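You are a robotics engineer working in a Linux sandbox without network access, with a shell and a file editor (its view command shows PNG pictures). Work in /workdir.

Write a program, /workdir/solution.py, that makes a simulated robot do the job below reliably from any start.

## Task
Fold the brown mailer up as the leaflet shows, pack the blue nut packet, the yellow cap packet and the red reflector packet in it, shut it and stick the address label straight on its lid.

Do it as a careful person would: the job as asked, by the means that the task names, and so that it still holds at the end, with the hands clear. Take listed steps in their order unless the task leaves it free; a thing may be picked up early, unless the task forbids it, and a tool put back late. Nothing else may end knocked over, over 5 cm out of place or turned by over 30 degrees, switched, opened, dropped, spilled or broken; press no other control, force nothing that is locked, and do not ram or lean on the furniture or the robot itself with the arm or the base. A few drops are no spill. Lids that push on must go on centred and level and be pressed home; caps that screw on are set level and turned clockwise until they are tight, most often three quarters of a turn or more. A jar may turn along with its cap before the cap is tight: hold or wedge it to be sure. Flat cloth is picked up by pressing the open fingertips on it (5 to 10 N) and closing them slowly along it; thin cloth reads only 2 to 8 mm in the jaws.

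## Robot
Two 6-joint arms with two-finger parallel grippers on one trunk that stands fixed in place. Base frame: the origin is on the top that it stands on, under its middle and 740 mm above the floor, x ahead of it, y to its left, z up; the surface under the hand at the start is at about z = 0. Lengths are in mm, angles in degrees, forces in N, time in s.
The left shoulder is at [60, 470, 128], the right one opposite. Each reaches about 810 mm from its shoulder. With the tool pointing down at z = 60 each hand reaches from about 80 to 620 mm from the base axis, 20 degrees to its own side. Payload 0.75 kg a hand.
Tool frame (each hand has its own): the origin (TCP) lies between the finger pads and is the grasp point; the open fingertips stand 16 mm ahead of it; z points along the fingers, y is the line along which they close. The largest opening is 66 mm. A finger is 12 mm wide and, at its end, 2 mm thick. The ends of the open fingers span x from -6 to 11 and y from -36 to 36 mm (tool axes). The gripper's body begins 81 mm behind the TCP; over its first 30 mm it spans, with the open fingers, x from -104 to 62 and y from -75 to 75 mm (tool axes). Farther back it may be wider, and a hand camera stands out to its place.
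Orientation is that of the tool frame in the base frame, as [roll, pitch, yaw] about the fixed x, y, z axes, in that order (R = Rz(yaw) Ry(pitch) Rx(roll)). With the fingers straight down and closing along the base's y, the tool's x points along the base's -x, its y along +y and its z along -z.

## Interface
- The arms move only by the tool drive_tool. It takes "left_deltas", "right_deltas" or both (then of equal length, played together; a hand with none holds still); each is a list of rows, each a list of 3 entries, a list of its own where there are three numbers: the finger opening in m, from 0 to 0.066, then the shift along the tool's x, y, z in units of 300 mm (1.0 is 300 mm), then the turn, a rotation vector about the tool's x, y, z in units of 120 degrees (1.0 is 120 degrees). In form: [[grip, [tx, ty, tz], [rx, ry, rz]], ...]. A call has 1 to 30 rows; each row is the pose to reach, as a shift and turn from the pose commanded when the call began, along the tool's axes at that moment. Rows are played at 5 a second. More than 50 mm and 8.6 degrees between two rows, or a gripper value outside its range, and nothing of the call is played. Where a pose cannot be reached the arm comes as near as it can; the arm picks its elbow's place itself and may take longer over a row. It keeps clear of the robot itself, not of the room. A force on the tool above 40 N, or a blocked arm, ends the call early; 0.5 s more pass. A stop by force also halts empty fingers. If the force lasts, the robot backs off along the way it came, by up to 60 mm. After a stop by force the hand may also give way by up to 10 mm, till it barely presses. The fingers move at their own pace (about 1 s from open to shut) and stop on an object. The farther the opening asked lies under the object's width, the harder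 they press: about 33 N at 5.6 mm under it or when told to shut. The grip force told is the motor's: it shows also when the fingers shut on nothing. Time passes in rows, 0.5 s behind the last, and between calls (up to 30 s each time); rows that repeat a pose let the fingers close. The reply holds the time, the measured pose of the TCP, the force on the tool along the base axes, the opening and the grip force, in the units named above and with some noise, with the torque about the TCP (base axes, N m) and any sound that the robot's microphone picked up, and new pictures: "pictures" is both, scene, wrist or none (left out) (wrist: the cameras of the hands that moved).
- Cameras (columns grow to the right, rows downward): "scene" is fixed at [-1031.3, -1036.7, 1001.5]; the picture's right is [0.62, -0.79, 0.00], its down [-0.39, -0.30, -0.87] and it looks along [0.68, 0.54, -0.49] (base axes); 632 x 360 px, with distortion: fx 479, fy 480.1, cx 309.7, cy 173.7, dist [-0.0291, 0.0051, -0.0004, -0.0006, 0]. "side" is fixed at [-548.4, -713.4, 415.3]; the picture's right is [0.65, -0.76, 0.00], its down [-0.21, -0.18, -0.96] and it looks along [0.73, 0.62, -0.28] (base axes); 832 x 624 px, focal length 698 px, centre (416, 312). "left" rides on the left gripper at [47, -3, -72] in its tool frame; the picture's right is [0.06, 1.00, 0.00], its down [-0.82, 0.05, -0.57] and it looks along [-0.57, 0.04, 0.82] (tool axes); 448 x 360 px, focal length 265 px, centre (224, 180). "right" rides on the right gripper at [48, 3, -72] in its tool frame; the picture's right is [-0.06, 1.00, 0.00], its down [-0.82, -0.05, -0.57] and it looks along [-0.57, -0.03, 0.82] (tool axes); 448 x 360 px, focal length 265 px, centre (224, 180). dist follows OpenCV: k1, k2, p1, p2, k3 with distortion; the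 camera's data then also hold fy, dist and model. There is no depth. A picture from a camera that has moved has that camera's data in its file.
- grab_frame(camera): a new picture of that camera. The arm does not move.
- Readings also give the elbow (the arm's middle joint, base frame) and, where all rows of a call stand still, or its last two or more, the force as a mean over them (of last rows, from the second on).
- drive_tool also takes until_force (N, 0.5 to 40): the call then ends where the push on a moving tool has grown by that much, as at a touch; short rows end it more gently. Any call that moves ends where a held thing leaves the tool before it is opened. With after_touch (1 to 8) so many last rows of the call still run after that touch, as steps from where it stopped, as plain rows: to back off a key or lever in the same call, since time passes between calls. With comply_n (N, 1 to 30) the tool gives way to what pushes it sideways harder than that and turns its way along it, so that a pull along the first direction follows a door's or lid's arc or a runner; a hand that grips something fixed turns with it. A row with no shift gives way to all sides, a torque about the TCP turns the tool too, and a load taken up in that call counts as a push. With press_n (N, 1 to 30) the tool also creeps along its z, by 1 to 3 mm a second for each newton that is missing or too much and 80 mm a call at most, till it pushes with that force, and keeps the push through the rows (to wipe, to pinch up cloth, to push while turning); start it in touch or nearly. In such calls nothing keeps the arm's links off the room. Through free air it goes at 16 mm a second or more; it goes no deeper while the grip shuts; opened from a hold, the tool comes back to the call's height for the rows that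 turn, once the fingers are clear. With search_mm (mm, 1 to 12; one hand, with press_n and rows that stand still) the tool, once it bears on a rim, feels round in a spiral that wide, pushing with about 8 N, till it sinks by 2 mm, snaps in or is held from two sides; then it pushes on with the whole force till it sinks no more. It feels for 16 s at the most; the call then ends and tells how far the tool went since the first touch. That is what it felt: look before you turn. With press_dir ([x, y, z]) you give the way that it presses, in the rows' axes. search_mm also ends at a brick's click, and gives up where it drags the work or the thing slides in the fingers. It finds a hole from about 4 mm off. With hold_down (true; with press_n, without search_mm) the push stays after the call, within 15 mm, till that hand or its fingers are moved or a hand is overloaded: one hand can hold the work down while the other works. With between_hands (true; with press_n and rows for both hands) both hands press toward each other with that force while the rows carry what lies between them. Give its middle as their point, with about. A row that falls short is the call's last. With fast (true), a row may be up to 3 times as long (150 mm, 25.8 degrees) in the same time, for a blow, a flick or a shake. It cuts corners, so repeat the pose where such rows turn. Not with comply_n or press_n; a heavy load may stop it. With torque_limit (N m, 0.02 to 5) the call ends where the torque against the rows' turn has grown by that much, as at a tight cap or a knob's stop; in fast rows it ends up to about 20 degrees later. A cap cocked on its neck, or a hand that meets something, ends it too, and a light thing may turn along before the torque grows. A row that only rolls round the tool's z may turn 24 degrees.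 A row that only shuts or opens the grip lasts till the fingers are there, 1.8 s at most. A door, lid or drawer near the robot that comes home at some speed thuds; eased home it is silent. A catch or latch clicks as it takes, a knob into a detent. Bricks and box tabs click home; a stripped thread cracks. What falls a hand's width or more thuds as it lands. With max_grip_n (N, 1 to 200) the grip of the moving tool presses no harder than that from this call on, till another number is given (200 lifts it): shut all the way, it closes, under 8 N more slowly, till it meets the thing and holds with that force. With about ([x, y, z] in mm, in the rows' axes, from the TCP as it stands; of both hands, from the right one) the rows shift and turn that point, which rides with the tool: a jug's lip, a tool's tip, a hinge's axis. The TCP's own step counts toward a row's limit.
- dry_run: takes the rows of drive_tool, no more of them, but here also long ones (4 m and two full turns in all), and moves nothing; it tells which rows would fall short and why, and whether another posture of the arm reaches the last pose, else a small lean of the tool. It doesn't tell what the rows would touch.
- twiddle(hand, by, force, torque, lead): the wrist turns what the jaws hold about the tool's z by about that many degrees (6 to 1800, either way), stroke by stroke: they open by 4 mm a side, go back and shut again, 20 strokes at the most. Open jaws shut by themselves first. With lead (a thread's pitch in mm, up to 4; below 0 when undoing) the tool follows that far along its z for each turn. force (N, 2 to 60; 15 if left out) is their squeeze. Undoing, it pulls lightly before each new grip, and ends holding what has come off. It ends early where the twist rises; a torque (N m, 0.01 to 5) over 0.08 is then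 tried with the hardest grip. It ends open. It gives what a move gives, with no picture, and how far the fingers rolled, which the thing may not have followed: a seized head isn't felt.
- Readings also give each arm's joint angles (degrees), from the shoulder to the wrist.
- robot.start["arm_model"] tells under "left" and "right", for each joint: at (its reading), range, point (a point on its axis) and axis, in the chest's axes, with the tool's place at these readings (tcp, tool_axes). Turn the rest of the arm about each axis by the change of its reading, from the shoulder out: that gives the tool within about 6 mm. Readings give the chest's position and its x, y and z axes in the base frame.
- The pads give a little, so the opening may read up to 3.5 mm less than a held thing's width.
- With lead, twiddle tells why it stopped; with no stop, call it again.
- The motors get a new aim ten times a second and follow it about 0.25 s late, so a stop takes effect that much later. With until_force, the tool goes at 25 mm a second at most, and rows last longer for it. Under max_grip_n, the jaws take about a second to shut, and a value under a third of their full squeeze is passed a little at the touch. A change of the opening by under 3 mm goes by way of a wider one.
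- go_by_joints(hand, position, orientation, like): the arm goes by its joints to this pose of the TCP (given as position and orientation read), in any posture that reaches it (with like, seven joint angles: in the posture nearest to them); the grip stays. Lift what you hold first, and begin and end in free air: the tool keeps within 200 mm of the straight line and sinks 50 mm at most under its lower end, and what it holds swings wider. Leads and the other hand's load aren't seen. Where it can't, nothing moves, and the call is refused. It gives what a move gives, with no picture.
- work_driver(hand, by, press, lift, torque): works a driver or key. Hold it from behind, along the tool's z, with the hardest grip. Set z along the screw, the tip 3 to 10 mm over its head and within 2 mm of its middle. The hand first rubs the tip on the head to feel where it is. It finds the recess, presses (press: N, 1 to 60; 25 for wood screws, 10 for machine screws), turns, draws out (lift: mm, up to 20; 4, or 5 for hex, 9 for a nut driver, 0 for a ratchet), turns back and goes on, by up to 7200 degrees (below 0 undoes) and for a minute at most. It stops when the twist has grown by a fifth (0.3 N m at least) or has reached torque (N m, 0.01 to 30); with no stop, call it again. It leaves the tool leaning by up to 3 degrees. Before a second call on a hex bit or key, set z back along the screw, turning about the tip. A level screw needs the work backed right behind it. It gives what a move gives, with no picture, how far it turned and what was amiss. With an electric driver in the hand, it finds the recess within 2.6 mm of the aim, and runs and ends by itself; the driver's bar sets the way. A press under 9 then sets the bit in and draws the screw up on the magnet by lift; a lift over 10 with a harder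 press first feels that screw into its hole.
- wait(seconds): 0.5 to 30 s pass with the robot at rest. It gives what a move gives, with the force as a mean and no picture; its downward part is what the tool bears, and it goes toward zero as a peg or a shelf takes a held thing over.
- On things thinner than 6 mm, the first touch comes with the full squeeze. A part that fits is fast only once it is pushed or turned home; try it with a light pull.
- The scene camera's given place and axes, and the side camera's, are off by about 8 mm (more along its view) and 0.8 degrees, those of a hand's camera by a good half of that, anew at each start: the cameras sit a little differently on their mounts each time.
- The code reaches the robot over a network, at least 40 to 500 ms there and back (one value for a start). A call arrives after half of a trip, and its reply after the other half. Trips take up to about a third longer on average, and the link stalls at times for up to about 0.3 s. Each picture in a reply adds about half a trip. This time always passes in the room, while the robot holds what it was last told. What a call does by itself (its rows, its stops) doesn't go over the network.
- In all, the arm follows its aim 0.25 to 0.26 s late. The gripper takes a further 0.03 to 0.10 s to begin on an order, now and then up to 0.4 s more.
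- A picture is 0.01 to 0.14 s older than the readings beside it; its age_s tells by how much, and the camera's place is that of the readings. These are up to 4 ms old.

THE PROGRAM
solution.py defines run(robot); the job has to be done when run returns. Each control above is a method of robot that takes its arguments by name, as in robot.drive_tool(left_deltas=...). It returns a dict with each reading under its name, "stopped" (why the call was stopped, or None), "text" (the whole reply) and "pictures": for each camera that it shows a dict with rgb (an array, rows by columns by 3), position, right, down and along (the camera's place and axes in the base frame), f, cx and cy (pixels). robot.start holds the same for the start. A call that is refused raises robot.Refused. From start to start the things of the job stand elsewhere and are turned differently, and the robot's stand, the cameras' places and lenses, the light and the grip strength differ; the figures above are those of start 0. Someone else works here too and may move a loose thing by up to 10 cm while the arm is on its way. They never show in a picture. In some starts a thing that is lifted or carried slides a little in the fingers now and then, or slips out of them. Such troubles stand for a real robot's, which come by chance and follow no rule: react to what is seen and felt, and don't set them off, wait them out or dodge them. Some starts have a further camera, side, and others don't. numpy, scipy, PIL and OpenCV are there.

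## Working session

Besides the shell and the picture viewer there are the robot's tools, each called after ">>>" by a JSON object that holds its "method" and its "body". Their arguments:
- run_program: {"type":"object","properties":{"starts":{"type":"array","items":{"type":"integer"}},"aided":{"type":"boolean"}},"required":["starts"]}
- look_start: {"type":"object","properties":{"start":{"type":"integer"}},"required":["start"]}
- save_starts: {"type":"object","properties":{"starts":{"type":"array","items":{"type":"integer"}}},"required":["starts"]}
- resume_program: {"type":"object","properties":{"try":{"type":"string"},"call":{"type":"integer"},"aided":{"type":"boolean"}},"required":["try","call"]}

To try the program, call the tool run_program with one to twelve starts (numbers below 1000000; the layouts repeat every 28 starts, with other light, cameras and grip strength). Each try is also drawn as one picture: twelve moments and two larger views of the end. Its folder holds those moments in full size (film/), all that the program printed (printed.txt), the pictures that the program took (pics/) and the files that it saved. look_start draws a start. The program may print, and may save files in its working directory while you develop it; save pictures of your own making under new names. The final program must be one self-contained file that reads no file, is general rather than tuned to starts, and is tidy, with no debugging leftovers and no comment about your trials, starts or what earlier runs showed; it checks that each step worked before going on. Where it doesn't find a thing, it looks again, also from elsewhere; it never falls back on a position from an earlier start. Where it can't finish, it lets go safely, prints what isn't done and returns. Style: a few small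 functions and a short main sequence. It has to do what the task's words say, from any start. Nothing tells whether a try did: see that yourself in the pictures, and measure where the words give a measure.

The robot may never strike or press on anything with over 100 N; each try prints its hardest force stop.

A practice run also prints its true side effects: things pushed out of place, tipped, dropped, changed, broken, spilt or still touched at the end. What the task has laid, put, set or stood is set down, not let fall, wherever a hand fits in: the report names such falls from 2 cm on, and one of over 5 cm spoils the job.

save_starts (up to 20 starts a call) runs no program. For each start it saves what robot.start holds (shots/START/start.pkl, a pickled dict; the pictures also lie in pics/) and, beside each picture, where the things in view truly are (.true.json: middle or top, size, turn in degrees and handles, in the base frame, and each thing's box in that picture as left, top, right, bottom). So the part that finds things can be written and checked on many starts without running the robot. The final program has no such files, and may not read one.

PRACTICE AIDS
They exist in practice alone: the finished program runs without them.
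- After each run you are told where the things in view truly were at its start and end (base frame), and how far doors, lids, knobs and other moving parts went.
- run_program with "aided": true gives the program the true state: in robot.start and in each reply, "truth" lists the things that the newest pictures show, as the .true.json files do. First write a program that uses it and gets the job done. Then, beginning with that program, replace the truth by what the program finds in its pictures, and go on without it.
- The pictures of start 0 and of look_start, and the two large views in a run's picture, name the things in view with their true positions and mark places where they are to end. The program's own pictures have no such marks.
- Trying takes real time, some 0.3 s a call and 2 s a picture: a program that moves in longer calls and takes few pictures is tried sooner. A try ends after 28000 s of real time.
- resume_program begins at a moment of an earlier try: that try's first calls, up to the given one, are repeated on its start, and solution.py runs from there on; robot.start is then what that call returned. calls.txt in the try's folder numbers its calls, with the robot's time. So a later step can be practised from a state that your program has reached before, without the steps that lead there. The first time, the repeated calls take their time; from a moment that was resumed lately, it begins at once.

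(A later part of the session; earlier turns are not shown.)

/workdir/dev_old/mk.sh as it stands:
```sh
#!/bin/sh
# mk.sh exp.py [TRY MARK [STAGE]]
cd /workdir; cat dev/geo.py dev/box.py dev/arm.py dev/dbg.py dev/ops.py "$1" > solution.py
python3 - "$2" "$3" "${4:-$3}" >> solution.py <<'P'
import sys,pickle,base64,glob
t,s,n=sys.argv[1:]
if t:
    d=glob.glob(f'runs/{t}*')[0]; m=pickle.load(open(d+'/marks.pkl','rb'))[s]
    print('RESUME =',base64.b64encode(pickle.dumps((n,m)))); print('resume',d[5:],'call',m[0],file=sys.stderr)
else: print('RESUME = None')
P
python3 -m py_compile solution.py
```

```bash
cd /workdir/dev; cat see.py
```

```text
# ---------------------------------------------------------------- seeing

FINGER = np.array([(-2, -.5, 17), (9, -.5, 17), (9, 3.5, 17), (-25, 4, -39), (28, 4, -39), (26, 14, -39), (8, 31, -39), (-25, 6, -60), (10, 31, -60)])


def white_of(picture):
    """A camera's colour cast, from what is bright and nearly grey in its picture."""
    colour = picture['rgb'].reshape(-1, 3) + 4.
    light = colour.mean(1)
    tint = colour / light[:, None]
    grey = (light > .5 * np.percentile(light, 95)) & (colour.max(1) < 250) & (np.ptp(tint, axis=1) < .25)
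    return np.median(tint[grey], 0) if grey.sum() > 500 else np.ones(3)


class View:
    """A picture, and the joints of the arm that carries its camera."""

    def __init__(self, picture, arm=None):
        rgb, self.f, self.centre = picture['rgb'], picture['f'], np.array([picture['cx'], picture['cy']]) - .5
        if picture.get('dist') is not None:
            lens, plain = (np.array([[self.f, 0, self.centre[0]], [0, fy, self.centre[1]], [0, 0, 1]])
                           for fy in (picture.get('fy', self.f), self.f))
            rgb = cv2.undistort(np.ascontiguousarray(rgb), lens, np.array(picture['dist'], float), None, plain)
        self.arm, self.given, self.size = arm, camera_pose(picture), np.array(rgb.shape[1::-1])
        self.q, self.gap = (arm.q, arm.gap) if arm else (None, None)
        white = (arm.white if arm else white_of(picture)).astype(np.float32)
        self.colour = (cv2.GaussianBlur(rgb.astype(np.float32), (0, 0), .7) + 4) / white
        self.warm = np.log(self.colour[..., 0] / self.colour[..., 2])
        self.light = self.colour.mean(2) / np.percentile(self.colour.mean(2), 95)
        brown = (self.warm > np.maximum(.48 - .6 * self.light, .22)) & (self.light > .12)
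        self.card = np.where(brown, 1, np.where(self.light > .42, -1, 0)).astype(np.float32)
        self.open = self.unhidden() if arm else np.ones_like(self.card)
        self.card *= self.open

    def unhidden(self):
        """The mask of what the hand's own fingers leave to be seen."""
        mask = np.ones(self.card.shape, np.float32)
        finger = FINGER + (0, self.gap / 2, 0)
        for points in (finger, finger * (1, -1, 1)):
            cv2.fillConvexPoly(mask, cv2.convexHull(self.project(apply(inv(self.arm.camera), points)).astype(np.int32)), 0)
        return mask

    @property
    def pose(self):
        return self.arm.true(self.q) @ self.arm.camera if self.arm else self.given

    def project(self, points):
        """Pixels of points given in the camera's frame."""
        return points[..., :2] / np.maximum(points[..., 2:], 1.) * self.f + self.centre

    def pixels(self, points):
        return self.project(apply(inv(self.pose), points))

    def on_level(self, pixels, z):
        """The points at height z that these pixels show."""
        T, xy = self.pose, (np.asarray(pixels, float) - self.centre) / self.f
        rays = np.c_[xy, np.ones(len(xy))] @ T[:3, :3].T
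        return T[:3, 3] + rays * (z - T[2, 3]) / np.minimum(rays[:, 2:], -1e-3)


def sample(image, pixels, outside=np.nan):
    p = pixels.reshape(-1, pixels.shape[-2], 2).astype(np.float32)
    return cv2.remap(image, p[..., 0], p[..., 1], cv2.INTER_LINEAR, borderMode=cv2.BORDER_CONSTANT,
                     borderValue=outside).reshape(pixels.shape[:-1])


def across(directions):
    return directions[:, ::-1] * (-1, 1) / np.maximum(np.linalg.norm(directions, axis=1, keepdims=True), 1e-9)


def find_falls(image, light, pixels, normals, reach, least):
    """How far along each normal the image falls by least or more, toward something that is not dark; else NaN."""
    if not len(pixels):
        return np.zeros(0)
    along = np.arange(-reach - 3, reach + 3.1, .5)
    line = pixels[:, None] + normals[:, None] * along[:, None]
    values = sample(image, line)
    real = (values[:, :-12] - values[:, 12:] > least) & (sample(light, line)[:, 12:] > .33)
    steep = np.nan_to_num(np.where(real, values[:, 4:-8] - values[:, 8:-4], 0))
    best = (steep * (1 - .5 * (along[6:-6] / reach) ** 2)).argmax(1).clip(1, steep.shape[1] - 2)
    a, b, c = (steep[np.arange(len(best)), best + k] for k in (-1, 0, 1))
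    found = along[6:-6][best] + (.25 * (a - c) / np.minimum(a - 2 * b + c, -1e-6)).clip(-.5, .5)
    return np.where(b > least / 3, found, np.nan)


def fit(knobs, observe, reaches):
    """Turns the knobs (holder, key, spread) till the model's edges lie on those in the pictures.

    observe(reach) looks for edges within that many pixels and gives a function for their distances from the model.
    Returns how unsure each knob remains."""
    def distances(values):
        for (holder, key, _), value in zip(knobs, values):
            holder[key] = value
        return misfit()
    prior, spread = np.array([(holder[key], sigma) for holder, key, sigma in knobs]).T
    x = prior.copy()
    for reach in reaches:
        misfit = observe(reach)
        r, step = distances(x), np.zeros(len(x))
        J = np.array([distances(x + nudge) - r for nudge in np.eye(len(x)) * .01]).T / .01
        for scale in np.array([1, .5, .3, .2, .2]) * reach:
            weighted = J.T / (1 + ((r + J @ step) / scale) ** 2) / (2 + reach / 2) ** 2
            H = weighted @ J + np.diag(spread ** -2.)
            step = -np.linalg.solve(H, weighted @ r + (x - prior) / spread ** 2)
        x += step
        distances(x)
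    return np.sqrt(np.diag(np.linalg.inv(H)))


def rim_points():
    """Points along both faces' edges of every panel: the panel's number, the point, and the edge's direction."""
    rows = []
    for number, (*_, outline) in enumerate(PANELS.values()):
        for a, b in zip(np.array(outline, float), np.roll(outline, -1, 0)):
            shares = np.linspace(0, 1, int(np.linalg.norm(b - a) / 4) + 2)[:-1]
            rows += [(number, *(a + (b - a) * t), z, *unit(b - a), 0, t > 0) for t in shares for z in (0, CARD)]
    rows = np.array(rows)
    return rows[:, 0].astype(int), rows[:, 1:4], rows[:, 4:7], rows[:, 7] > 0


RIM_PANEL, RIM, RIM_ALONG, RIM_STRAIGHT = rim_points()


def folded(box, points=RIM):
    frames = box.pose @ np.array(list(panel_frames(box.angles).values()))
    return np.einsum('nij,nj->ni', frames[RIM_PANEL, :3, :3], points) + frames[RIM_PANEL, :3, 3]


def silhouette(view, rim, scale):
    """The mask that the mailer covers in a view, from its rim points."""
    seen = apply(inv(view.pose), rim)
    pixels = (((view.project(seen) + .5) * scale - .5) * 8).clip(-1e5, 1e5).astype(np.int32)
    mask = np.zeros((view.size[::-1] * scale).astype(int), np.uint8)
    for number in range(len(PANELS)):
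        points = pixels[(RIM_PANEL == number) & (seen[:, 2] > 20)]
        if len(points) > 2:
            cv2.fillConvexPoly(mask, cv2.convexHull(points), 1, shift=3)
    return mask


def outline(view, box):
    """The rim points that lie on the mailer's silhouette in a view, their pixels and their outward normals."""
    rim = folded(box)
    mask, pixels = silhouette(view, rim, 3), view.pixels(rim)
    normals = across(view.pixels(folded(box, RIM + RIM_ALONG)) - pixels)
    covered = sample(mask, (pixels[:, None] + normals[:, None] * np.array([-4, -.8, .8, 4])[:, None]) * 3 + 1, 1)
    outward = covered[:, 1].astype(int) - covered[:, 2]
    inside = ((pixels > 5) & (pixels < view.size - 6)).all(1) & (apply(inv(view.pose), rim)[:, 2] > 20)
    inside &= sample(view.open, pixels, 0) > .5
    index = np.flatnonzero(RIM_STRAIGHT & inside & (outward != 0) & (np.where(outward > 0, covered[:, 3], covered[:, 0]) == 0))
    return index, pixels[index], normals[index] * outward[index, None]


def card_edges(box, views, reach):
    matches = []
    for view in views:
        index, pixels, normals = outline(view, box)
        found = find_falls(view.warm, view.light, pixels, normals, reach, .22)
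        ok = ~np.isnan(found)
        matches.append((view, index[ok], normals[ok], ((pixels * normals).sum(1) + found)[ok]))

    def misfit():
        rim = folded(box)
        return np.concatenate([(view.pixels(rim[index]) * normals).sum(1) - at for view, index, normals, at in matches])
    return misfit


def finger_rim(gap):
    """Points on the fingers' edges that the hand's camera sees against the room, and their directions (tool frame)."""
    edges = (((5.8, 0, 16.4), (-4.8, 0, 0)), ((9.1, 2.3, 13.4), (9.3, 2.9, -32)), ((-2.9, .3, 12.3), (-16.6, 4.6, -46)))
    rows = np.array([(np.add(start, (0, gap / 2, 0)) + t * np.array(way), way) for start, way in edges for t in np.linspace(0, 1, 12)])
    rows = np.concatenate([rows, rows * (1, -1, 1)])
    return rows[:, 0], rows[:, 1]


def finger_edges(views, reach):
    matches = []
    for view in views:
        points, ways = finger_rim(view.gap)
        middles = np.sign(points[:, 1:2]) * (0, view.gap / 2 + 4, 0)
        pixels, ahead, middles = (view.project(apply(inv(view.arm.camera), p)) for p in (points, points + ways * .01, middles))
        normals = across(ahead - pixels)
        normals *= np.sign(((pixels - middles) * normals).sum(1, keepdims=True))
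        found = find_falls(-view.light, view.light, pixels, normals, reach, .15)
        ok = ~np.isnan(found)
        matches.append((view, points[ok], normals[ok], ((pixels * normals).sum(1) + found)[ok]))
    return lambda: np.concatenate([(view.project(apply(inv(view.arm.camera), points)) * normals).sum(1) - at
                                   for view, points, normals, at in matches])


def knobs_of(values, spreads):
    return [(values, i, spread) for i, spread in enumerate(spreads)]


def calibrate(arms, box, views):
    """Finds the arms' stands, their joints' offsets and their cameras' seats from pictures of the fingers and of the flat blank."""
    def observe(reach):
        card, fingers = card_edges(box, views, reach), finger_edges(views, 3)
        return lambda: np.r_[card(), fingers() * (2 + reach / 2) / 3]
    seats = [knob for arm in arms for knob in knobs_of(arm.seat, (4, 4, 7, .5, .5, .5))]
    joints = [knob for arm in arms
              for knob in knobs_of(arm.offsets, (.7, .6, .5, 2.5, 2, 2.5)) + knobs_of(arm.stand, (4.5, 2, 1.5, .4, .45))]
    fit(seats, lambda reach: finger_edges(views, reach), (30, 15, 6, 3))
    for arm in arms:
        arm.seat[3:] = 0
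    fit(seats + joints + knobs_of(box.place, (20, 20, 2)), observe, (40, 30, 20, 12, 6, 3, 3))


def likely_places(box, views, reach, turn_reach):
    """The places nearby at which the box covers the most card and the least background, the best first."""
    rim = apply(inv(box.pose), folded(box))
    middles = np.array([rim[RIM_PANEL == number].mean(0) for number in range(len(PANELS))])
    body = (.75 * rim + .25 * middles[RIM_PANEL])[::13]
    shifts = np.mgrid[-reach:reach:35j, -reach:reach:35j].reshape(2, -1).T + box.place[:2]
    turns = box.place[2] + np.linspace(-turn_reach, turn_reach, 45)
    scores = np.zeros((len(turns), len(shifts)))
    for view in views:
        card = cv2.GaussianBlur(np.minimum(view.card, .4), (0, 0), 2)
        for row, yaw in zip(scores, turns):
            row += sample(card, view.pixels(apply(turn('z', yaw), body) + np.c_[shifts, 0 * shifts[:, 0]][:, None]), 0).mean(1)
    best = scores.max(1)
    peaks = [i for i in np.argsort(-best) if best[i] == best[max(i - 2, 0):i + 3].max()]
    return [np.r_[shifts[scores[i].argmax()], turns[i]] for i in peaks[:6]]


def search(box, views, reach, turn_reach):
    """Puts the box at the place nearby that the pictures bear out best."""
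    tried = []
    for box.place[:] in likely_places(box, views, reach, turn_reach):
        fit(knobs_of(box.place, (15, 15, 8)), lambda r: card_edges(box, views, r), (16, 10, 6, 3))
        hits, share = support(box, views)
        tried.append((hits * share, share, *box.place))
    _, share, *box.place[:] = max(tried)
    return share


def support(box, views):
    """Of the silhouette's points that nothing dark hides: how many the pictures bear out, and what share that is."""
    hits = shown = 0
    for view in views:
        _, pixels, normals = outline(view, box)
        if len(pixels):
            hit = ~np.isnan(find_falls(view.warm, view.light, pixels, normals, 2, .22))
            clear = sample(np.abs(view.card), pixels[:, None] + normals[:, None] * np.array([[-3], [3]]), 0).min(1) > .9
            hits, shown = hits + hit.sum(), shown + (hit | clear).sum()
    return hits, hits / max(shown, 1)


def track(box, views):
    """Fits the mailer's place and its bent creases to the pictures. Gives their support for it."""
    bent = [(box.angles, name, spread) for name, spread in box.unsure.items()]
    unsure = fit(knobs_of(box.place, (8, 8, 3)) + bent, lambda reach: card_edges(box, views, reach), (20, 12, 7, 4, 3))
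    box.unsure.update(zip(box.unsure, np.maximum(unsure[3:], 3)))
    return support(box, views)


def scan(box, views, name):
    """Gives a crease that angle at which the mailer covers the most card and the least background."""
    expected, scores = box.angles[name], {}
    for box.angles[name] in [expected, *range(0, 111, 6)]:
        rim = folded(box)
        cover = sum((silhouette(view, rim, 1) * view.card).sum() for view in views)
        scores[box.angles[name]] = cover - 8 * abs(box.angles[name] - expected)
    box.angles[name] = float(max(scores, key=scores.get))


def recognise(box, views):
    """Updates the mailer from pictures, doubting more of what was expected the less they bear it out."""
    lately, best = [name for name, spread in box.unsure.items() if spread > 5], (0, 0, box)
    for enough, doubted, lost in ((.93, (), False), (.8, lately, False), (.8, box.unsure, False), (.7, box.unsure, True)):
        guess = copy.deepcopy(box)
        if lost:
            search(guess, views, 140, 44)
        for name in doubted:
            scan(guess, views, name)
        hits, share = track(guess, views)
        if hits > 40 and hits * share ** 2 > 1.06 * best[0]:
            best = hits * share ** 2, share, guess
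        if best[1] >= enough:
            vars(box).update(vars(best[2]))
            return True
    return False


class Slab:
    """A packet or the label: its size, its hue (None for white), and its top's middle, turn and dip within a frame."""

    def __init__(self, name, size, hue=None):
        self.name, self.size, self.hue = name, np.array(size, float), hue
        self.frame, self.place = np.eye(4), np.zeros(5)

    @property
    def pose(self):
        return self.frame @ shift(*self.place[:3]) @ turn('z', self.place[3]) @ turn('y', self.place[4])

    @property
    def corners(self):
        return np.array([(x, y, z) for x in (-.5, .5) for y in (-.5, .5) for z in (0, -1)]) * self.size

    def put(self, pose):
        self.frame, self.place[:] = np.eye(4), (*pose[:3, 3], np.degrees(np.arctan2(pose[1, 0], pose[0, 0])), 0)

    def likeness(self, view):
        """For each pixel, from 0 to 1, how much it has this thing's colour."""
        hue, saturation, _ = cv2.split(cv2.cvtColor(view.colour / 255, cv2.COLOR_RGB2HSV))
        if self.hue is None:
            return cv2.morphologyEx(view.light.clip(0, 1) * (1.3 - saturation / .27).clip(0, 1), cv2.MORPH_CLOSE, np.ones((5, 5)))
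        middle, spread, vivid = self.hue
        return ((2 - np.abs((hue - middle + 180) % 360 - 180) / spread).clip(0, 1) * ((saturation - vivid) / .25 + .5).clip(0, 1)
                * (view.light / .1 - 1).clip(0, 1))

    def edges(self, view):
        """Points on its silhouette (its own frame), their pixels and their outward normals."""
        ring = self.corners[cv2.convexHull(view.pixels(apply(self.pose, self.corners)).astype(np.float32), returnPoints=False)[:, 0]]
        rows = np.array([(a + (b - a) * t, (b - a) / 100) for a, b in zip(ring, np.roll(ring, -1, 0))
                         for t in np.linspace(0, 1, int(np.linalg.norm(b - a) / 4) + 2)[1:-1]]).reshape(-1, 2, 3)
        pixels, ahead = (view.pixels(apply(self.pose, points)) for points in (rows[:, 0], rows.sum(1)))
        shown = (sample(view.open, pixels, 0) > .5) & ((pixels > 5) & (pixels < view.size - 6)).all(1)
        return rows[shown, 0], pixels[shown], -across(ahead - pixels)[shown]


def follow(thing, view, spreads=(8, 8, 6, 8, .01), reaches=(14, 9, 5, 3)):
    """Fits a slab to its edges in a picture. Tells whether the picture bears it out."""
    def observe(reach):
        points, pixels, normals = thing.edges(view)
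        found = find_falls(likeness, view.open, pixels, normals, reach, .25)
        ok = ~np.isnan(found)
        at = ((pixels * normals).sum(1) + found)[ok]
        observe.hits = ok
        return lambda: (view.pixels(apply(thing.pose, points[ok])) * normals[ok]).sum(1) - at
    likeness, before = thing.likeness(view), thing.place.copy()
    if len(thing.edges(view)[0]) > 20:
        fit(knobs_of(thing.place, spreads), observe, reaches)
        observe(2)
        if observe.hits.sum() > max(20, .6 * len(observe.hits)):
            return True
    thing.place[:] = before
    return False


def spot(thing, view, level):
    """Seeks a slab whose top lies about at this level, all over a picture. Tells whether it is there."""
    ground = np.dstack([*np.mgrid[-80:400:2., -420:200:2.], np.full((240, 310), level - thing.size[2] / 3)])
    plan_view = sample(thing.likeness(view) * view.open, view.pixels(ground), 0)
    patch, best = np.dstack([*np.mgrid[-58:59:2., -58:59:2.], np.zeros((59, 59))]), []
    for yaw in range(-60, 120, 9):
        outside = (np.abs(apply(turn('z', -yaw), patch)) - thing.size / 2)[..., :2].max(2)
        own = (outside < -1) if thing.hue is None else (outside > -5) & (outside < 3)
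        other = (outside > 2) & (outside < 8) if thing.hue is None else (outside > 7) & (outside < 12) | (outside < -9)
        score = cv2.filter2D(plan_view, -1, own / own.sum() - other / other.sum())
        best.append((score.max(), *ground.reshape(-1, 3)[score.argmax(), :2], yaw))
    score, x, y, yaw = max(best)
    thing.put(shift(x, y, level) @ turn('z', yaw))
    return score > .15 and follow(thing, view)
```

```bash
cd /workdir/dev; cat goods.py main.py var.py dbg.py mk.sh
```

```text
# ---------------------------------------------------------------- packing and labelling

LID_TOP = 61.


def peer(rig, arm, target, height=290):
    """A picture of a spot, from above."""
    out = unit(np.subtract(target, SHOULDER[arm.side]) * (1, 1, 0))
    travel(rig, arm, looking(arm, target + height * (UP - .4 * out), target, np.degrees(np.arctan2(out[1], out[0]))), grip=OPEN, over=170)
    return rig.views(arm)[0]


def locate(rig, thing, level, spots):
    for x, y in spots:
        if spot(thing, peer(rig, rig.right, (x, y, level), 330 - level), level):
            return
    raise Trouble(f'the {thing.name} is not to be seen')


def packed(box, packet):
    """Whether a packet lies in the mailer, out of the way of the wings and the tuck flap."""
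    corners = apply(inv(box.pose) @ packet.pose, packet.corners)
    return np.all((corners > (-49, -85, -9)) & (corners < (60, 85, 45)))


def packet_grasp(packet):
    """The tool across a packet, leaning away from the robot's post and from the label."""
    packet.place[3] = (packet.place[3] + 60) % 180 - 60
    aside = packet.pose[:2, 1] @ (-.09, -.11)
    return aimed((3, 0, -9), (.2, aside, 1), (1, 0, 0))


def take_packet(rig, box, packet):
    """Gives the tool's pose in the packet's frame, or None if it lies in the mailer already."""
    arm, seen = rig.right, False
    for _ in range(5):
        if not seen:
            locate(rig, packet, 28, ((90, -190), (130, -50), (box.place[0] - 20, box.place[1]), (30, -250), (240, -200)))
        if packed(box, packet):
            return None
        held = packet_grasp(packet)
        travel(rig, arm, shift(0, 0, 60) @ packet.pose @ held, grip=packet.size[1] + 15, over=170)
        seen = follow(packet, rig.views(arm)[0])
        if seen and apart(shift(0, 0, 60) @ packet.pose @ held, arm.goal) < 12:
            rig.go(arm, shift(0, 0, 22) @ packet.pose @ held, mm=15, free=True)
            rig.go(arm, packet.pose @ held, mm=10)
            rig.grip(arm, 0, 6, max_grip_n=18)
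            if abs(arm.gap - packet.size[1]) > 6:
                raise Trouble(f'the fingers have missed the {packet.name}')
            return held
    raise Trouble(f'the {packet.name} does not stay in place')


def pack(rig, box, packet, s):
    """Lays a packet in the mailer's middle, or, tipped so that the fingers clear the wall, at the side s."""
    arm, width = rig.right, packet.size[1]

    def lying(tip):
        return (box.pose @ shift(3, s * (78 - width), CARD + .5) @ turn('x', tip * s)
                @ shift(0, s * width / 2, packet.size[2]) @ turn('z', 180))

    def doors():
        return [shift(*box.way(x, y * s, z)) @ lying(14) @ held for x, y, z in ((-25, -8, 92), (-5, -6, 70))]
    held = take_packet(rig, box, packet)
    if held is None:
        return
    rig.go(arm, shift(0, 0, 30) @ arm.goal, mm=15)
    travel(rig, arm, doors()[0], over=130, gently=True)
    if not look(rig, box, rig.left):
        inspect(rig, box, rig.left)
    rig.go(arm, *doors(), shift(0, 0, 12) @ lying(14) @ held, free=True, mm=20)
    rig.go(arm, lying(14) @ held, mm=4)
    rig.go(arm, *[arm.goal] * 4, back(arm.goal, 20), *doors()[::-1], grip=width + 7, max_grip_n=200)
    packet.put(lying(0))
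    if not follow(packet, rig.views(arm)[0]):
        locate(rig, packet, 19, [box.place[:2] + (-20, y) for y in (30 * s, 60 * s + 20)])


def label_hand(pitch, x=-26., z=0.):
    """The tool pinching the label's near end, in the frame of the label as it lies flat."""
    return aimed((x, 0, z), (-np.cos(np.radians(pitch)), 0, np.sin(np.radians(pitch))), (0, 1, 0))


def take_label(rig, label):
    """Pinches the end that stands out from the feeder, and peels the label off. Gives the hand's turn away from the post."""
    arm = rig.right
    locate(rig, label, 87, ((220, -200), (180, -130), (250, -270)))
    if not follow(label, peer(rig, arm, label.place[:3].copy(), 170), (8, 8, 3, 8, .01)):
        raise Trouble('the label is not clearly seen')
    label.place[3] = (label.place[3] + 90) % 180 - 90
    askew = turn('y', np.interp(label.place[1], (-190, -150), (0, -12)), TIP)
    grasp = label.pose @ label_hand(20) @ askew
    travel(rig, arm, back(grasp, 45), grip=30, over=190)
    rig.go(arm, back(grasp, 32), free=True)
    rig.go(arm, grasp, mm=10)
    rig.grip(arm, 0, 5)
    rig.go(arm, *[label.pose @ label_hand(20, x - 26, z) @ askew for x, z in ((1, 8), (4, 20), (9, 35), (12, 60))], mm=4)
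    rig.go(arm, label.pose @ label_hand(31, 50, 80) @ askew, mm=15)
    return askew


def over_lid(rig, box):
    """The left hand's view from straight above the label's place."""
    eye, target = apply(box.pose, [(35, 66, 278), (12, -18, LID_TOP)])
    travel(rig, rig.left, looking(rig.left, eye, target, -80), grip=OPEN, over=200)
    return rig.views(rig.left)[0]


def regrip(rig, box, label, askew):
    """The tool's turn and shift on the label, as the other hand's camera sees them."""
    hinge = label_hand(-6, 0)
    label.frame, label.place[:] = rig.right.pose @ inv(hinge @ askew), (26, 0, 0, 0, 0)
    if not follow(label, over_lid(rig, box), (5, 5, 1, 8, 3), (22, 14, 8, 5, 3)):
        raise Trouble('the label is not in the fingers')
    x, y, _, yaw, _ = label.place
    return inv(hinge) @ inv(planar(x, y, yaw) @ shift(-26, 0, 0)) @ hinge @ askew


def thumb(x, y, z=0.):
    return aimed((x, y, z), (.3, .35, 1), (0, 1, 0))


def make_room(rig, box):
    """Draws the shut mailer away from the robot's post, which the hand with the label has to pass."""
    for _ in range(3):
        if box.place[0] > 262:
            return
        press(rig, rig.left, box.pose @ thumb(0, 0, LID_TOP), 9)
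        box.place[0] = 275
        rig.go(rig.left, (rig.left.goal, (4, 0, -9)), box.pose @ thumb(0, 0, LID_TOP), mm=5)
        let_up(rig, rig.left)
        inspect(rig, box)


def stick_label(rig, box, label):
    """Sets the label's far end on the lid, rolls the rest down, lets go of it and dabs it flat."""
    helper, arm = rig.arms
    make_room(rig, box)
    askew = take_label(rig, label)
    if not look(rig, box, helper):
        inspect(rig, box, helper)
    spot_on_lid = box.pose @ shift(2, -18, LID_TOP)
    travel(rig, arm, spot_on_lid @ label_hand(31, -14, 58) @ askew, over=170, gently=True)
    askew = regrip(rig, box, label, askew)
    way_down = ((31, -13.5, 50), (31, -13.5, 40), (32, -19, 31), (34, -23.5, 21), (37, -26.5, 12), (40, -28, 6))
    path = [spot_on_lid @ label_hand(*at) @ askew for at in way_down]
    rig.go(arm, path[0], free=True, mm=10)
    rig.go(arm, *path[1:], mm=3)
    press(rig, helper, spot_on_lid @ thumb(22, 0), 8, over=200)
    rig.go(arm, *[(shift(*box.way(.32 * gap, 0, .38 * gap)) @ path[-1], None, gap) for gap in (4, 8, 8)])
    rig.go(arm, *[shift(*box.way(*way)) @ arm.goal for way in ((-8, 0, 0), (-20, 0, 3))], mm=3)
    rig.go(arm, shift(*box.way(0, -60, 50)) @ arm.goal, shift(*box.way(40, -170, 90)) @ arm.goal)
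    let_up(rig, helper, mm=12)
    for x, y in ((8, 0), (-6, 0), (-20, 0), (-34, 0), (-33, 20), (-33, -20), (0, -20), (0, 20), (35, 20), (35, 0), (35, -20)):
        lifted, down = (spot_on_lid @ thumb(x, y, z) for z in (11, 0))
        rig.go(helper, lifted, down, (down, -6 * UP), (down, 0 * UP), lifted, mm=8)
    check_label(rig, box, label)


def check_label(rig, box, label):
    """Finds the label on the lid; its place is then given in the mailer's frame."""
    view = over_lid(rig, box)
    track(box, [view])
    label.frame, label.place[:] = box.pose, (2, -18, LID_TOP, 0, 0)
    if not follow(label, view, (8, 8, 1, 8, .01), (22, 14, 8, 5, 3)):
        label.frame = np.eye(4)
        raise Trouble('the label is not on the lid')


def labelled(label):
    x, y, _, yaw, _ = label.place
    return abs(x - 2) < 15 and abs(y + 18) < 15 and abs(yaw) < 6 and not np.allclose(label.frame, np.eye(4))


# ---------------------------------------------------------------- the job

def withdraw(rig):
    """Lets go of the mailer after a step that failed."""
    for arm in rig.arms:
        arm.bearing = 0
        if arm.goal[2, 3] < 215:
            try:
                release(rig, arm, 45, min(max(arm.gap + 20, 30), OPEN))
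            except Trouble as trouble:
                print(trouble)


def plan(rig, box):
    """The steps: what each is called, what does it, and what shows that it is done."""
    left, right = rig.arms
    label = Slab('address label', (80, 56, 0))
    blue, red, yellow = (Slab('blue nut packet', (70, 45, 16), (209, 12, .33)), Slab('red reflector packet', (75, 40, 16), (1, 10, .38)),
                         Slab('yellow cap packet', (80, 46, 16), (45, 6, .47)))

    def bent(angle, *names):
        return lambda: all(box.angles[name] > angle for name in names)
    return (
        ('front wall', lambda: front_wall(rig, box), bent(68, 'front')),
        ('back wall', lambda: back_wall(rig, box), bent(64, 'back')),
        ('right ears', lambda: ears(rig, box, right), bent(72, 'right_back_ear', 'right_front_ear')),
        ('right wall', lambda: right_wall(rig, box), lambda: 'right' in box.locked),
        ('left ears', lambda: ears(rig, box, left), bent(72, 'left_back_ear', 'left_front_ear')),
        ('left wall', lambda: left_wall(rig, box), lambda: 'left' in box.locked),
        ('blue packet', lambda: pack(rig, box, blue, -1), lambda: packed(box, blue)),
        ('red packet', lambda: pack(rig, box, red, 1), lambda: packed(box, red)),
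        ('yellow packet', lambda: pack(rig, box, yellow, 0), lambda: packed(box, yellow)),
        ('right wing', lambda: wing(rig, box, right), bent(78, 'right_wing')),
        ('left wing', lambda: wing(rig, box, left), bent(78, 'left_wing')),
        ('tuck flap', lambda: tuck(rig, box), lambda: box.angles['tuck'] > 44 and box.angles['lid'] > 15),
        ('lid', lambda: shut(rig, box), bent(82, 'lid')),
        ('label', lambda: stick_label(rig, box, label), lambda: labelled(label)))


def attempt(rig, box, name, do, done):
    for _ in range(TRIES):
        try:
            do()
        except Trouble as trouble:
            print(f'{name}: {trouble}')
            withdraw(rig)
        inspect(rig, box)
        if done():
            return True
    return False
TRIES = 2
VAR = (102, 28)
VARS = {}
EXTRA = None
TRIES = 1

# ======== development overlay
import pickle, base64, inspect as _insp, time as _time
np.set_printoptions(precision=1, suppress=True, linewidth=170)
LOG = open('log.txt', 'w'); LOOKS = []
def log(*a): print(*a, file=LOG, flush=True)
def arr(v, d=0): return '[' + ' '.join(f'{x:.{d}f}' for x in v).replace('-0 ', '0 ') + ']'
def short(k): return k.replace('left_', 'L').replace('right_', 'R').replace('_', '')
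class Dev:
    truth = {}; old = {}; rig = None; box = None
    def __init__(s, robot, n): s.r, s.n, s.start = robot, n, robot.start; s.note(robot.start)
    def note(s, r):
        Dev.now = {t['name'].replace('brown mailer ', '').replace('brown mailer', 'base').replace('wall top', 'top').replace(' wall', '').replace('lid wing', 'wing').replace(' flap', '').replace(' ', '_'): t for t in r.get('truth', [])}
        Dev.truth.update(Dev.now); Dev.reply = r
    def __getattr__(s, k):
        def f(**a):
            s.n += 1; r = getattr(s.r, k)(**a); s.note(r)
            if r.get('heard'): log('SOUND', s.n, r['heard'])
            if r.get('stopped'): log('STOP', s.n, r['stopped'][:130]); print('STOP', s.n, where(), r['stopped'][:110])
            return r
        return f
def where():
    fr = [f.function + ':' + str(f.lineno) for f in _insp.stack(0) if f.function not in ('go', 'move', 'play', 'f', 'where', 'state', '<lambda>', 'grip', '_play', '_look', 'attempt', 'run', '_track') and 'solution' in f.filename]
    return '<'.join([fr[0]] + [x.split(':')[0] for x in fr[1:3]]) if fr else ''
def true_place():
    m = Dev.truth['base']; return np.array([*m['centre'][:2], (m['yaw'] + 180) % 180 - 90])
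def true_angles(): return {k: t['now'] for k, t in Dev.truth.items() if 'now' in t}
def state(arms):
    known = 'base' in Dev.truth
    B = planar(*true_place()) if known else Dev.box.pose
    s = f"{Dev.rig.robot.n} {where()} t={Dev.reply.get('clock', 0):.0f}" + (f" box={arr(true_place())}t{Dev.truth['base']['tilt']}" if known else '')
    for a in arms: s += f" {a.side[0].upper()}{arr(apply(inv(B) @ a.pose, TIP))} e{arr(a.pose[:3, 3] - a.goal[:3, 3])} F{arr(a.force)} g={a.gap}"
    ch = {k: round(v) for k, v in true_angles().items() if abs(v - Dev.old.get(k, 0)) > 1.5}; Dev.old.update(ch)
    if any(apart(a.pose, a.goal) > 12 for a in arms): log('TEXT', [l[:200] for l in Dev.reply['text'].split('\n') if not re.match('clock|left_|right_|chest|truth', l)][:3], *[arr(a.q) for a in arms])
    w = where()
    if known and ('work_in' in w or 'press_home' in w):
        A = true_angles(); sd = 'left' if 'left_wall' in w else 'right'; o, t, i = (A[sd + k] for k in ('_outer', '_top', '_inner')); c = np.radians(np.cumsum([o, t, i])); L = np.array([59, 6.7, 60.1])
        ch = {k: v for k, v in ch.items() if k not in (sd + '_outer', sd + '_top', sd + '_inner', 'front', 'back')}
        s += f" o{o} t{t} i{i} tab({98 + L @ np.cos(c):.1f},{1.5 + L @ np.sin(c):.1f}) f{A['front']} b{A['back']}"
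    log(s, ' '.join(f'{short(k)}={v}' for k, v in sorted(ch.items())))
_play0, _view0, _look0, _track0 = Rig.play, Rig.views, look, track
def _play(s, tracks, pictures='none', **o):
    try: return _play0(s, tracks, pictures, **o)
    finally: pictures == 'none' and state(tracks)
def _view(s, *arms):
    vs = _view0(s, *arms)
    for v in vs:
        p = dict(Dev.reply['pictures'][v.arm.side]); p['rgb'] = cv2.imencode('.png', p['rgb'])[1]; Dev.views.append((p, v.arm.side, v.q, v.gap, s.robot.n))
    return vs
Dev.views = []
def keep(kind, prior=None):
    LOOKS.append(dict(kind=kind, where=where(), n=Dev.rig.robot.n, views=Dev.views, prior=prior, cal={a.side: (a.offsets.copy(), a.seat.copy(), a.mount, a.white, a.stand.copy()) for a in Dev.rig.arms}, truth=pickle.loads(pickle.dumps(Dev.truth)), fresh=list(Dev.now)))
    Dev.views = []
    with open('looks.pkl', 'ab') as f: pickle.dump(LOOKS.pop(), f)
def _track(box, views):
    ok = _track0(box, views); Dev.sup.append('%d/%.2f' % ok); return ok
def _look(rig, box, *arms):
    if Dev.views: keep('other')
    prior = pickle.loads(pickle.dumps(box.__dict__)); Dev.sup = []; t = _time.process_time()
    ok = _look0(rig, box, *arms); keep('look', prior)
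    s = f"{rig.robot.n} LOOK {where()} {''.join(a.side[0] for a in arms or rig.arms)} {'ok' if ok else 'BAD'} {' '.join(Dev.sup)} {_time.process_time() - t:.1f}s"
    if 'base' in Dev.truth:
        tr = true_angles(); s += f" err={arr(box.place - true_place(), 1)} " + ' '.join(f'{short(k)}={v:.0f}({tr[k]:.0f})' for k, v in box.angles.items() if k in tr and abs(v - tr[k]) > 3)
    else: s += f" {arr(box.place, 1)} " + ' '.join(f'{short(k)}={v:.0f}' for k, v in box.angles.items() if k in box.unsure and abs(v - Dev.old.get(k, 0)) > 2); Dev.old.update(box.angles)
    log(s)
    if not ok: print(s)
    return ok
Rig.play, Rig.views, look, track = _play, _view, _look, _track
_follow0 = follow
def follow(thing, view, *a):
    prior = pickle.loads(pickle.dumps(thing.__dict__)); ok = _follow0(thing, view, *a); t = Dev.now.get(thing.name.replace(' ', '_')); keep('follow', prior)
    yaw = np.degrees(np.arctan2(thing.pose[1, 0], thing.pose[0, 0]))
    log(Dev.rig.robot.n, 'FOLLOW', where(), thing.name[:3], ok, arr(thing.place, 1), t and 'err=' + arr(np.r_[thing.pose[:3, 3] - (0, 0, thing.size[2] / 2) - t['centre'], (yaw - t['yaw'] + 45) % 90 - 45], 1) + f" tilt {t['tilt']}")
    return ok
def run(robot):
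    marks, first = {}, None
    start = robot.start
    if RESUME:
        first, (n, arms, boxd, clicks) = pickle.loads(base64.b64decode(RESUME))
        start['pictures'] = {a['side']: dict(rgb=np.zeros((9, 9, 3)), position=(0, 0, 0), right=(1, 0, 0), down=(0, 1, 0), along=(0, 0, 1)) for a in arms}
    Dev.rig = rig = Rig(Dev(robot, n if RESUME else 0)); Dev.box = box = Box()
    if 'base' in Dev.truth and not RESUME: globals()['VAR'] = VARS.get(min(LAYOUTS, key=lambda k: np.abs(LAYOUTS[k] - true_place()).sum()), VAR); print('VAR', VAR)
    if RESUME:
        box.__dict__.update(boxd); rig.clicks = clicks
        for a, d in zip(rig.arms, arms): a.__dict__.update(d); a.aim = Aim(*d['aim'])
    else:
        try: survey(rig, box)
        except Trouble as t: print('SURVEY', t); keep('survey'); return
        keep('survey'); log('cal', *[arr(v, 1) for a in rig.arms for v in (a.offsets, a.stand[:5])], arr(box.place - true_place(), 1) if 'base' in Dev.truth else '')
    if not RESUME and EXTRA: EXTRA(rig, box); keep('extra')
    done = []
    try:
        for name, do, ok in plan(rig, box):
            if first and name != first: continue
            first = None
            marks[name] = pickle.loads(pickle.dumps((rig.robot.n, [{**a.__dict__, 'aim': tuple(a.aim)} for a in rig.arms], box.__dict__, rig.clicks)))
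            pickle.dump(marks, open('marks.pkl', 'wb')); log('==', name, rig.robot.n)
            if name == UNTIL: break
            if not attempt(rig, box, name, do, ok): print('FAILED', name); assert 'packet' in name, name
            done.append(name)
    except Trouble as t: print('GAVE UP', name, t)
    except AssertionError: pass
    if Dev.views: keep('other')
    print('done', len(done), done[-1:], 'cpu', round(_time.process_time()))
LAYOUTS = {0: (102.0, 191.0, 7.0), 1: (115.0, 213.0, 8.0), 2: (106.0, 217.0, 1.0), 3: (120.0, 162.0, 18.0), 4: (84.0, 196.0, -16.0), 5: (56.0, 177.0, -7.0), 6: (107.0, 201.0, 7.0), 7: (76.0, 183.0, -18.0), 8: (78.0, 177.0, -18.0), 9: (65.0, 182.0, 26.0), 10: (60.0, 219.0, -30.0), 11: (103.0, 177.0, -38.0), 12: (78.0, 215.0, -21.0), 13: (118.0, 184.0, 22.0), 14: (64.0, 181.0, -17.0), 15: (64.0, 214.0, 11.0), 16: (86.0, 177.0, -18.0), 17: (66.0, 217.0, -7.0), 18: (95.0, 166.0, 13.0), 19: (121.0, 184.0, -28.0), 20: (44.0, 206.0, 12.0), 21: (106.0, 168.0, 4.0), 22: (107.0, 211.0, -16.0), 23: (64.0, 218.0, -16.0), 24: (91.0, 179.0, -27.0), 25: (108.0, 187.0, -37.0), 26: (104.0, 212.0, -25.0), 27: (58.0, 210.0, -1.0)}
#!/bin/sh
# [UNTIL=step] mk.sh [TRY MARK [STEP]]
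cd /workdir; cat dev/geo.py dev/box.py dev/see.py dev/arm.py dev/hands.py dev/fold.py $(ls dev/goods.py 2>/dev/null) dev/main.py dev/var.py dev/dbg.py > solution.py
python3 - "$1" "$2" "${3:-$2}" "$UNTIL" >> solution.py <<'P'
import sys,pickle,base64,glob
t,s,n,u=sys.argv[1:]
print('UNTIL =',repr(u))
if t:
    d=glob.glob(f'runs/{t}*')[0]; m=pickle.load(open(d+'/marks.pkl','rb'))[s]
    print('RESUME =',base64.b64encode(pickle.dumps((n,m)))); print('resume',d[5:],'call',m[0],file=sys.stderr)
else: print('RESUME = None')
P
python3 -m py_compile solution.py
```

```bash
cd /workdir/dev; cat dry.py chk.py off.py mont.py; ls ../runs | tail -30
```

```text
"""dry.py LAYOUTS [function filters]: runs the steps without physics; reports reach and collisions per call."""
import sys,pickle,inspect,json,glob,os
sys.path.insert(0,'/workdir/dev'); os.makedirs('/tmp/dry',exist_ok=True); os.chdir('/tmp/dry')
import numpy as np, chk, types
S=types.ModuleType('S'); src=open('/workdir/solution.py').read(); src=src[:src.index('# ======== dev')]; exec(compile(src,'solution.py','exec'),S.__dict__)
FILT=[a for a in sys.argv[2:]]; seen={}
class Fake(S.Rig):
    def play(s,tracks,**o):
        s.capped=o.get('max_grip_n',8 if s.capped else 200)<100
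        fr=[f for f in inspect.stack(0) if f.filename=='solution.py' and f.function not in('go','move','run','grip','<lambda>')]
        on=not FILT or any(f.function in FILT for f in fr)
        worst={}; qs={a.side:[] for a in tracks}
        for i in range(max(map(len,tracks.values()))):
            for a,t in tracks.items():
                aim=t[min(i,len(t)-1)]; q=S.joints_for(a.side,aim.pose,a.q)
                if q is None: worst[a.side+' UNREACH']=0
                else:
                    if np.abs(q-a.q).max()>25: worst[a.side+' JUMP']=-int(np.abs(q-a.q).max())
                    a.q=q; qs[a.side].append(q)
                a.aim=aim; a.gap=43 if any(f.function=="pack" for f in fr) and aim.grip<5 else max(aim.grip,3)+(17 if s.capped and aim.grip<60 else 0); a.force=-aim.push
            if on and (i%2==0 or i==len(t)-1):
                out,_=chk.check({a.side:(a.goal,a.gap) for a in s.arms},near={a.side:a.q for a in s.arms},lim=8)
                if s.panels:
                    bp=chk.box_parts(s.box.pose,s.box.angles)
                    for a in tracks: out.update(chk.near_pairs(chk.hand_parts(a.goal,a.gap)[0],bp,5,a.side[0].upper()+':'))
                for k,v in out.items(): worst[k]=min(v,worst.get(k,99))
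        s.rows+=i+3.5; s.calls+=1
        if any(f.function=='work_in' for f in fr): s.clicks+=1
        for side,q in qs.items():
            if q:
                q=np.array(q)
                for k,v in (('q5lo',np.abs(q[:,4]).min()-18),('q46',165-np.abs(q[:,[3,5]]).max()),('q5hi',120-q[:,4].max()),('q3lo',q[:,2].min()-34),('q3hi',170-q[:,2].max()),('own',min(np.hypot(*(S.links(side,k)[4][:2,3]-S.SHOULDER[side][:2])) for k in q)-200)):
                    if v<0: worst[side[0]+k]=int(v)
        if on:
            key='<'.join(f'{f.function}:{f.lineno}' for f in fr[:3])
            for k,v in worst.items():
                d=seen.setdefault(key,{}); d[k]=min(d.get(k,(99,)),(v,s.n))
    carry=None; capped=False; panels=False; rows=0; calls=0
    def move(s,paths,grip=None,push=None,mm=30,degrees=6,free=False,**o):
        s.panels=any(f.function in("travel","pack") for f in inspect.stack(0)[:4]); return super().move(paths,grip,push,mm,degrees,False,**o)
    def views(s,*a): s.pics+=len(a); return [None]*len(a)
    def scene(s): pass
    pics=0
def look(rig,box,*a): rig.pics+=len(a or rig.arms); return True
S.look=look; S.calibrate=lambda *a:0; S.support=lambda *a:(99,1)
for n in (range(28) if sys.argv[1]=='all' else map(int,sys.argv[1].split(','))):
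    class Rb: start=pickle.load(open(f'/workdir/shots/{n}/start.pkl','rb'))
    T={t['name']:t for f in glob.glob(f'/workdir/shots/{n}/pics/*.true.json') for t in json.load(open(f))['things']}; m=T['brown mailer']
    chk.place_world(T)
    def search(box,*a): box.place[:]=*m['centre'][:2],(m['yaw']+180)%180-90; return 1
    S.search=search; S.TRUTH=T; S.__dict__['print']=print
    if os.path.exists('/workdir/dev/dryx.py'): exec(open('/workdir/dev/dryx.py').read())
    rig=Fake(Rb); rig.n=n; rig.box=box=S.Box()
    try:
        S.survey(rig,box)
        for name,do,done in S.plan(rig,box):
            if name==os.environ.get('UNTIL'): break
            do(); S.inspect(rig,box)
    except S.Trouble as t: print(n,'TROUBLE',t,[f'{f.function}:{f.lineno}' for f in inspect.trace(0)][-4:])
for k,d in seen.items(): print(k,' '.join(f'{a}={v}'+(f'@{n}' if sys.argv[1]!='0' else '') for a,(v,n) in d.items()))
print('calls',rig.calls,'sim s',round(rig.rows*.2),'pics',rig.pics)
import numpy as np, cv2
from scipy.spatial import ConvexHull
from itertools import product
for f in ('geo','box','see','arm'): exec(open(f'/workdir/dev/{f}.py').read())
class Hull:
    def __init__(s, pts):
        pts=np.array(pts,float); h=ConvexHull(pts); s.v=pts[h.vertices]; s.eq=np.unique(h.equations.round(4),axis=0)
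        s.faces=[]
        P=[]
        for e in s.eq:
            f=s.v[np.abs(s.v@e[:3]+e[3])<.1]
            if len(f)<3: continue
            c=f.mean(0); a=unit(f[0]-c); b=np.cross(e[:3],a); f=f[np.argsort(np.arctan2((f-c)@b,(f-c)@a))]; s.faces.append(f)
            for p,q in zip(f,np.roll(f,1,0)):
                P+=list(np.linspace(p,q,int(np.linalg.norm(p-q)/5)+2))
        s.p=np.unique(np.round(P,1),axis=0); s.c=s.v.mean(0); s.r=np.linalg.norm(s.v-s.c,axis=1).max()
def cube(x,y,z): return Hull(list(product(x,y,z)))
def cyl(r,z0,z1): return Hull([(r*np.cos(a),r*np.sin(a),z) for a in np.arange(12)*np.pi/6 for z in (z0,z1)])
FING=Hull([(x,y,16.3) for x in(-1.5,8.3) for y in(0,2)]+[(x,y,-39) for x in(-23,30) for y in(4.3,30)]+[(x,y,-81) for x in(-23,30) for y in(7,26)])
HANDP={'rail':cube((-30,30),(-73,73),(-100,-81)),'motor':cube((-28,28),(-38,38),(-215,-100)),'bracket':cube((-108,-28),(-25,25),(-133,-90)),'cam':cube((38,62),(-24,24),(-95,-65))}
FORE=cyl(27,0,300); UPPER=cyl(32,0,306)
WORLD={'foot':(cyl(50,0,45),shift(-10,0,0)),'block':(cyl(38,45,115),shift(-10,0,0)),'bar':(cyl(22,0,500),shift(-10,0,110)@turn('y',-17.5)),
 'lbase':(cyl(75,0,165),shift(60,470,0)),'lbase2':(cube((-150,160),(-95,95),(6,14)),shift(60,470,0)),'lbox':(cube((-200,-70),(-55,55),(6,65)),shift(60,470,0)),'rbase':(cyl(75,0,165),shift(60,-470,0)),
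 'leaflet':(Hull([(x,y,z) for y in(-100,400) for x,z in((400,0),(593,265),(593,0))]),np.eye(4)),
 'board':(cube((-40,360),(-320,-73),(0,12)),np.eye(4)),'feeder':(cube((185,345),(-300,-105),(0,87)),np.eye(4))}
PH={n:Hull([(x,y,z) for x,y in p[3] for z in(0,3)]) for n,p in PANELS.items()}
def hand_parts(T,g,side=None,near=None):
    d={k:(h,T) for k,h in HANDP.items()}
    d['f+']=(FING,T@shift(0,g/2,0)); d['f-']=(FING,T@np.diag([1,-1,1,1.])@shift(0,g/2,0))
    q=joints_for(side,T,near) if side else None
    if q is not None:
        F=links(side,q); d['fore']=(FORE,F[3]); d['upper']=(UPPER,F[1]@turn('y',11.2))
    return d,q
def box_parts(B,ang): return {n:(PH[n],B@F) for n,F in panel_frames(ang).items()}
def dist(a,b):
    (h,T),(k,U)=a,b
    d=np.linalg.norm(apply(T,h.c)-apply(U,k.c))-h.r-k.r
    if d>40: return d
    M=inv(U)@T
    return min((apply(M,h.p)@k.eq[:,:3].T+k.eq[:,3]).max(1).min(),(apply(inv(M),k.p)@h.eq[:,:3].T+h.eq[:,3]).max(1).min())
def near_pairs(A,Bp,lim,tag=''):
    return {f'{tag}{a}/{b}':round(d) for a in A for b in Bp if (d:=dist(A[a],Bp[b]))<lim}
def check(hands,B=None,ang={},lim=12,fl=3,near={}):
    """hands: {side:(T,gap)}"""
    out={}; P={}; Q={}
    for s,(T,g) in hands.items():
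        P[s],Q[s]=hand_parts(T,g,s,near.get(s)); t=s[0].upper()+':'
        if Q[s] is None: out[t+'UNREACH']=0
        out.update(near_pairs({k:v for k,v in P[s].items() if k!='upper'},WORLD,lim+2,t))
        for k,(h,U) in P[s].items():
            z=apply(U,h.v)[:,2].min()
            if z<(lim if k[:2] not in('f+','f-') else 0): out[t+k+'/table']=round(z)
        if B is not None:
            bp=box_parts(B,ang)
            out.update(near_pairs({k:v for k,v in P[s].items() if k not in('f+','f-')},bp,lim,t))
            out.update(near_pairs({k:P[s][k] for k in('f+','f-')},bp,fl,t))
    if len(P)==2: out.update(near_pairs(P['left'],P['right'],lim+10,'LR:'))
    if B is not None: out.update({k:v for k,v in near_pairs(box_parts(B,ang),{k:v for k,v in WORLD.items() if k!='lbase2'},5,'box:').items()})
    return out,Q
def draw(hands,B=None,ang={},az=225,el=35,centre=None,scale=1.1,size=(480,400),world=True):
    parts=[]
    for s,(T,g) in hands.items(): parts+=[(v,(90,90,200) if s=='left' else (90,170,90)) for k,v in hand_parts(T,g,s)[0].items() if k!='upper']
    if B is not None: parts+=[(v,(215,170,110)) for v in box_parts(B,ang).values()]
    if world: parts+=[(v,(170,170,170)) for k,v in WORLD.items() if k in('foot','block','lbase','leaflet','board','feeder')]
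    V=(turn('z',az+90)@turn('x',90-el))[:3,:3]; c=np.array(centre if centre is not None else B[:3,3]+(20,0,70))
    img=np.full((size[1],size[0],3),245,np.uint8); zb=np.full(img.shape[:2],-1e9); yy,xx=np.mgrid[:size[1],:size[0]]
    for (h,T),col in parts:
        for f in h.faces:
            p=(apply(T,f)-c)@V*scale*(1,-1,1)+(size[0]/2,size[1]/2,0); n=np.cross(p[1]-p[0],p[2]-p[0])
            if abs(n[2])<1e-3: continue
            m=np.zeros(zb.shape,np.uint8); pi=np.round(p[:,:2]).astype(np.int32); cv2.fillConvexPoly(m,pi,1); cv2.polylines(m,[pi],True,2)
            z=np.clip(p[0,2]-(n[0]*(xx-p[0,0])+n[1]*(yy-p[0,1]))/n[2],p[:,2].min(),p[:,2].max()); k=(m>0)&(z>zb); zb[k]=z[k]
            img[k]=np.array(col)*(.55+.45*abs(unit(n)[2])); img[k&(m==2)]=np.array(col)*.4
    return img
def sheet(ims,cols=4):
    ims=ims+[ims[0]*0]*(-len(ims)%cols)
    cv2.imwrite('/workdir/pics/m.png',np.vstack([np.hstack(ims[i:i+cols]) for i in range(0,len(ims),cols)])[...,::-1])
def place_world(T):
    f=T['label feeder']; F=planar(*f['centre'][:2],f['yaw']+90); l=T.get('mailer leaflet',dict(centre=(490,150),yaw=-90))
    WORLD['feeder']=(cube((-59,59),(-60,60),(0,87)),F); WORLD['board']=(cube((-290,70),(-85,85),(0,12)),F)
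    WORLD['leaflet']=(Hull([(x,y,z) for y in(-210,210) for x,z in((-96,0),(57,265),(96,0))]),planar(*l['centre'][:2],l['yaw']+90))
"""offline helpers"""
import pickle,json,time,sys,glob,os
from PIL import Image
for f in('geo','box','see','arm','hands'): exec(open(f'/workdir/dev/{f}.py').read())
np.set_printoptions(precision=2,suppress=True,linewidth=170)
def pic(f):
    p=json.load(open(f[:-4]+'.json')); p['rgb']=np.array(Image.open(f).convert('RGB')); return p
def draw(views,box,out='/workdir/pics/m.png',cols=4,scale=1.,reach=2):
    ims=[]
    for v in views:
        im=cv2.resize(np.clip(v.colour-4,0,255).astype(np.uint8),None,fx=scale,fy=scale,interpolation=cv2.INTER_CUBIC)
        _,px,n=outline(v,box); hit=~np.isnan(find_falls(v.warm,v.light,px,n,reach,.22))
        for p,h in zip(px,hit): cv2.circle(im,tuple(np.round((p+.5)*scale-.5).astype(int)),1,(0,255,0) if h else (255,0,0),-1)
        ims.append(im)
    h,w=max(i.shape[0] for i in ims),max(i.shape[1] for i in ims); cols=min(cols,len(ims))
    W=np.zeros((h*((len(ims)+cols-1)//cols),w*cols,3),np.uint8)
    for k,i in enumerate(ims): W[k//cols*h:k//cols*h+i.shape[0],k%cols*w:k%cols*w+i.shape[1]]=i
    Image.fromarray(W).save(out)
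def records(run):
    out=[]
    with open(glob.glob(f'/workdir/runs/{run}')[0]+'/looks.pkl','rb') as f:
        try:
            while True: out.append(pickle.load(f))
        except EOFError: return out
def restore(r):
    arms={}
    for h,(o,s,m,w,*st) in r['cal'].items():
        a=arms[h]=Arm.__new__(Arm); a.side,a.offsets,a.seat,a.mount,a.white=h,o.copy(),s.copy(),m,w; a.stand=st[0].copy() if st else np.zeros(6)
    views=[]
    for p,h,q,g,n in r['views']:
        a=arms[h]; a.q,a.gap=q,g; views.append(View({**p,'rgb':cv2.imdecode(p['rgb'],1)},a))
    box=Box()
    if r['prior']: box.__dict__.update(pickle.loads(pickle.dumps(r['prior'])))
    return arms,views,box
def tplace(r):
    m=r['truth']['base']; return np.array([*m['centre'][:2],(m['yaw']+180)%180-90])
def tangles(r): return {k:t['now'] for k,t in r['truth'].items() if 'now' in t}
import sys,glob
from PIL import Image, ImageDraw
def mont(files,out,cols=3,scale=1.0,rot=False):
    ims=[Image.open(f).convert('RGB') for f in files]
    if rot: ims=[m.rotate(180) for m in ims]
    w=int(max(m.width for m in ims)*scale);h=int(max(m.height for m in ims)*scale)
    W=Image.new('RGB',(w*cols,h*((len(ims)+cols-1)//cols)))
    for i,(m,f) in enumerate(zip(ims,files)):
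        m=m.resize((int(m.width*scale),int(m.height*scale)),Image.LANCZOS)
        ImageDraw.Draw(m).text((3,3),f.split('/')[-1][:-4],fill=(255,255,0))
        W.paste(m,((i%cols)*w,(i//cols)*h))
    W.save(out)
if __name__=='__main__':
    a=sys.argv[1:]
    mont(a[3:],'/workdir/pics/m.png',int(a[0]),float(a[1]),a[2]=='r')
044_start0
045_start0
046_start11
046_start5
047_start5
048_start11
048_start3
048_start5
048_start8
049_start1
049_start10
049_start11
049_start12
049_start18
049_start5
050_start11
050_start12
050_start18
051_start11
051_start12
051_start18
051_start20
051_start3
051_start9
052_start0
052_start10
052_start12
052_start13
052_start25
052_start5
```

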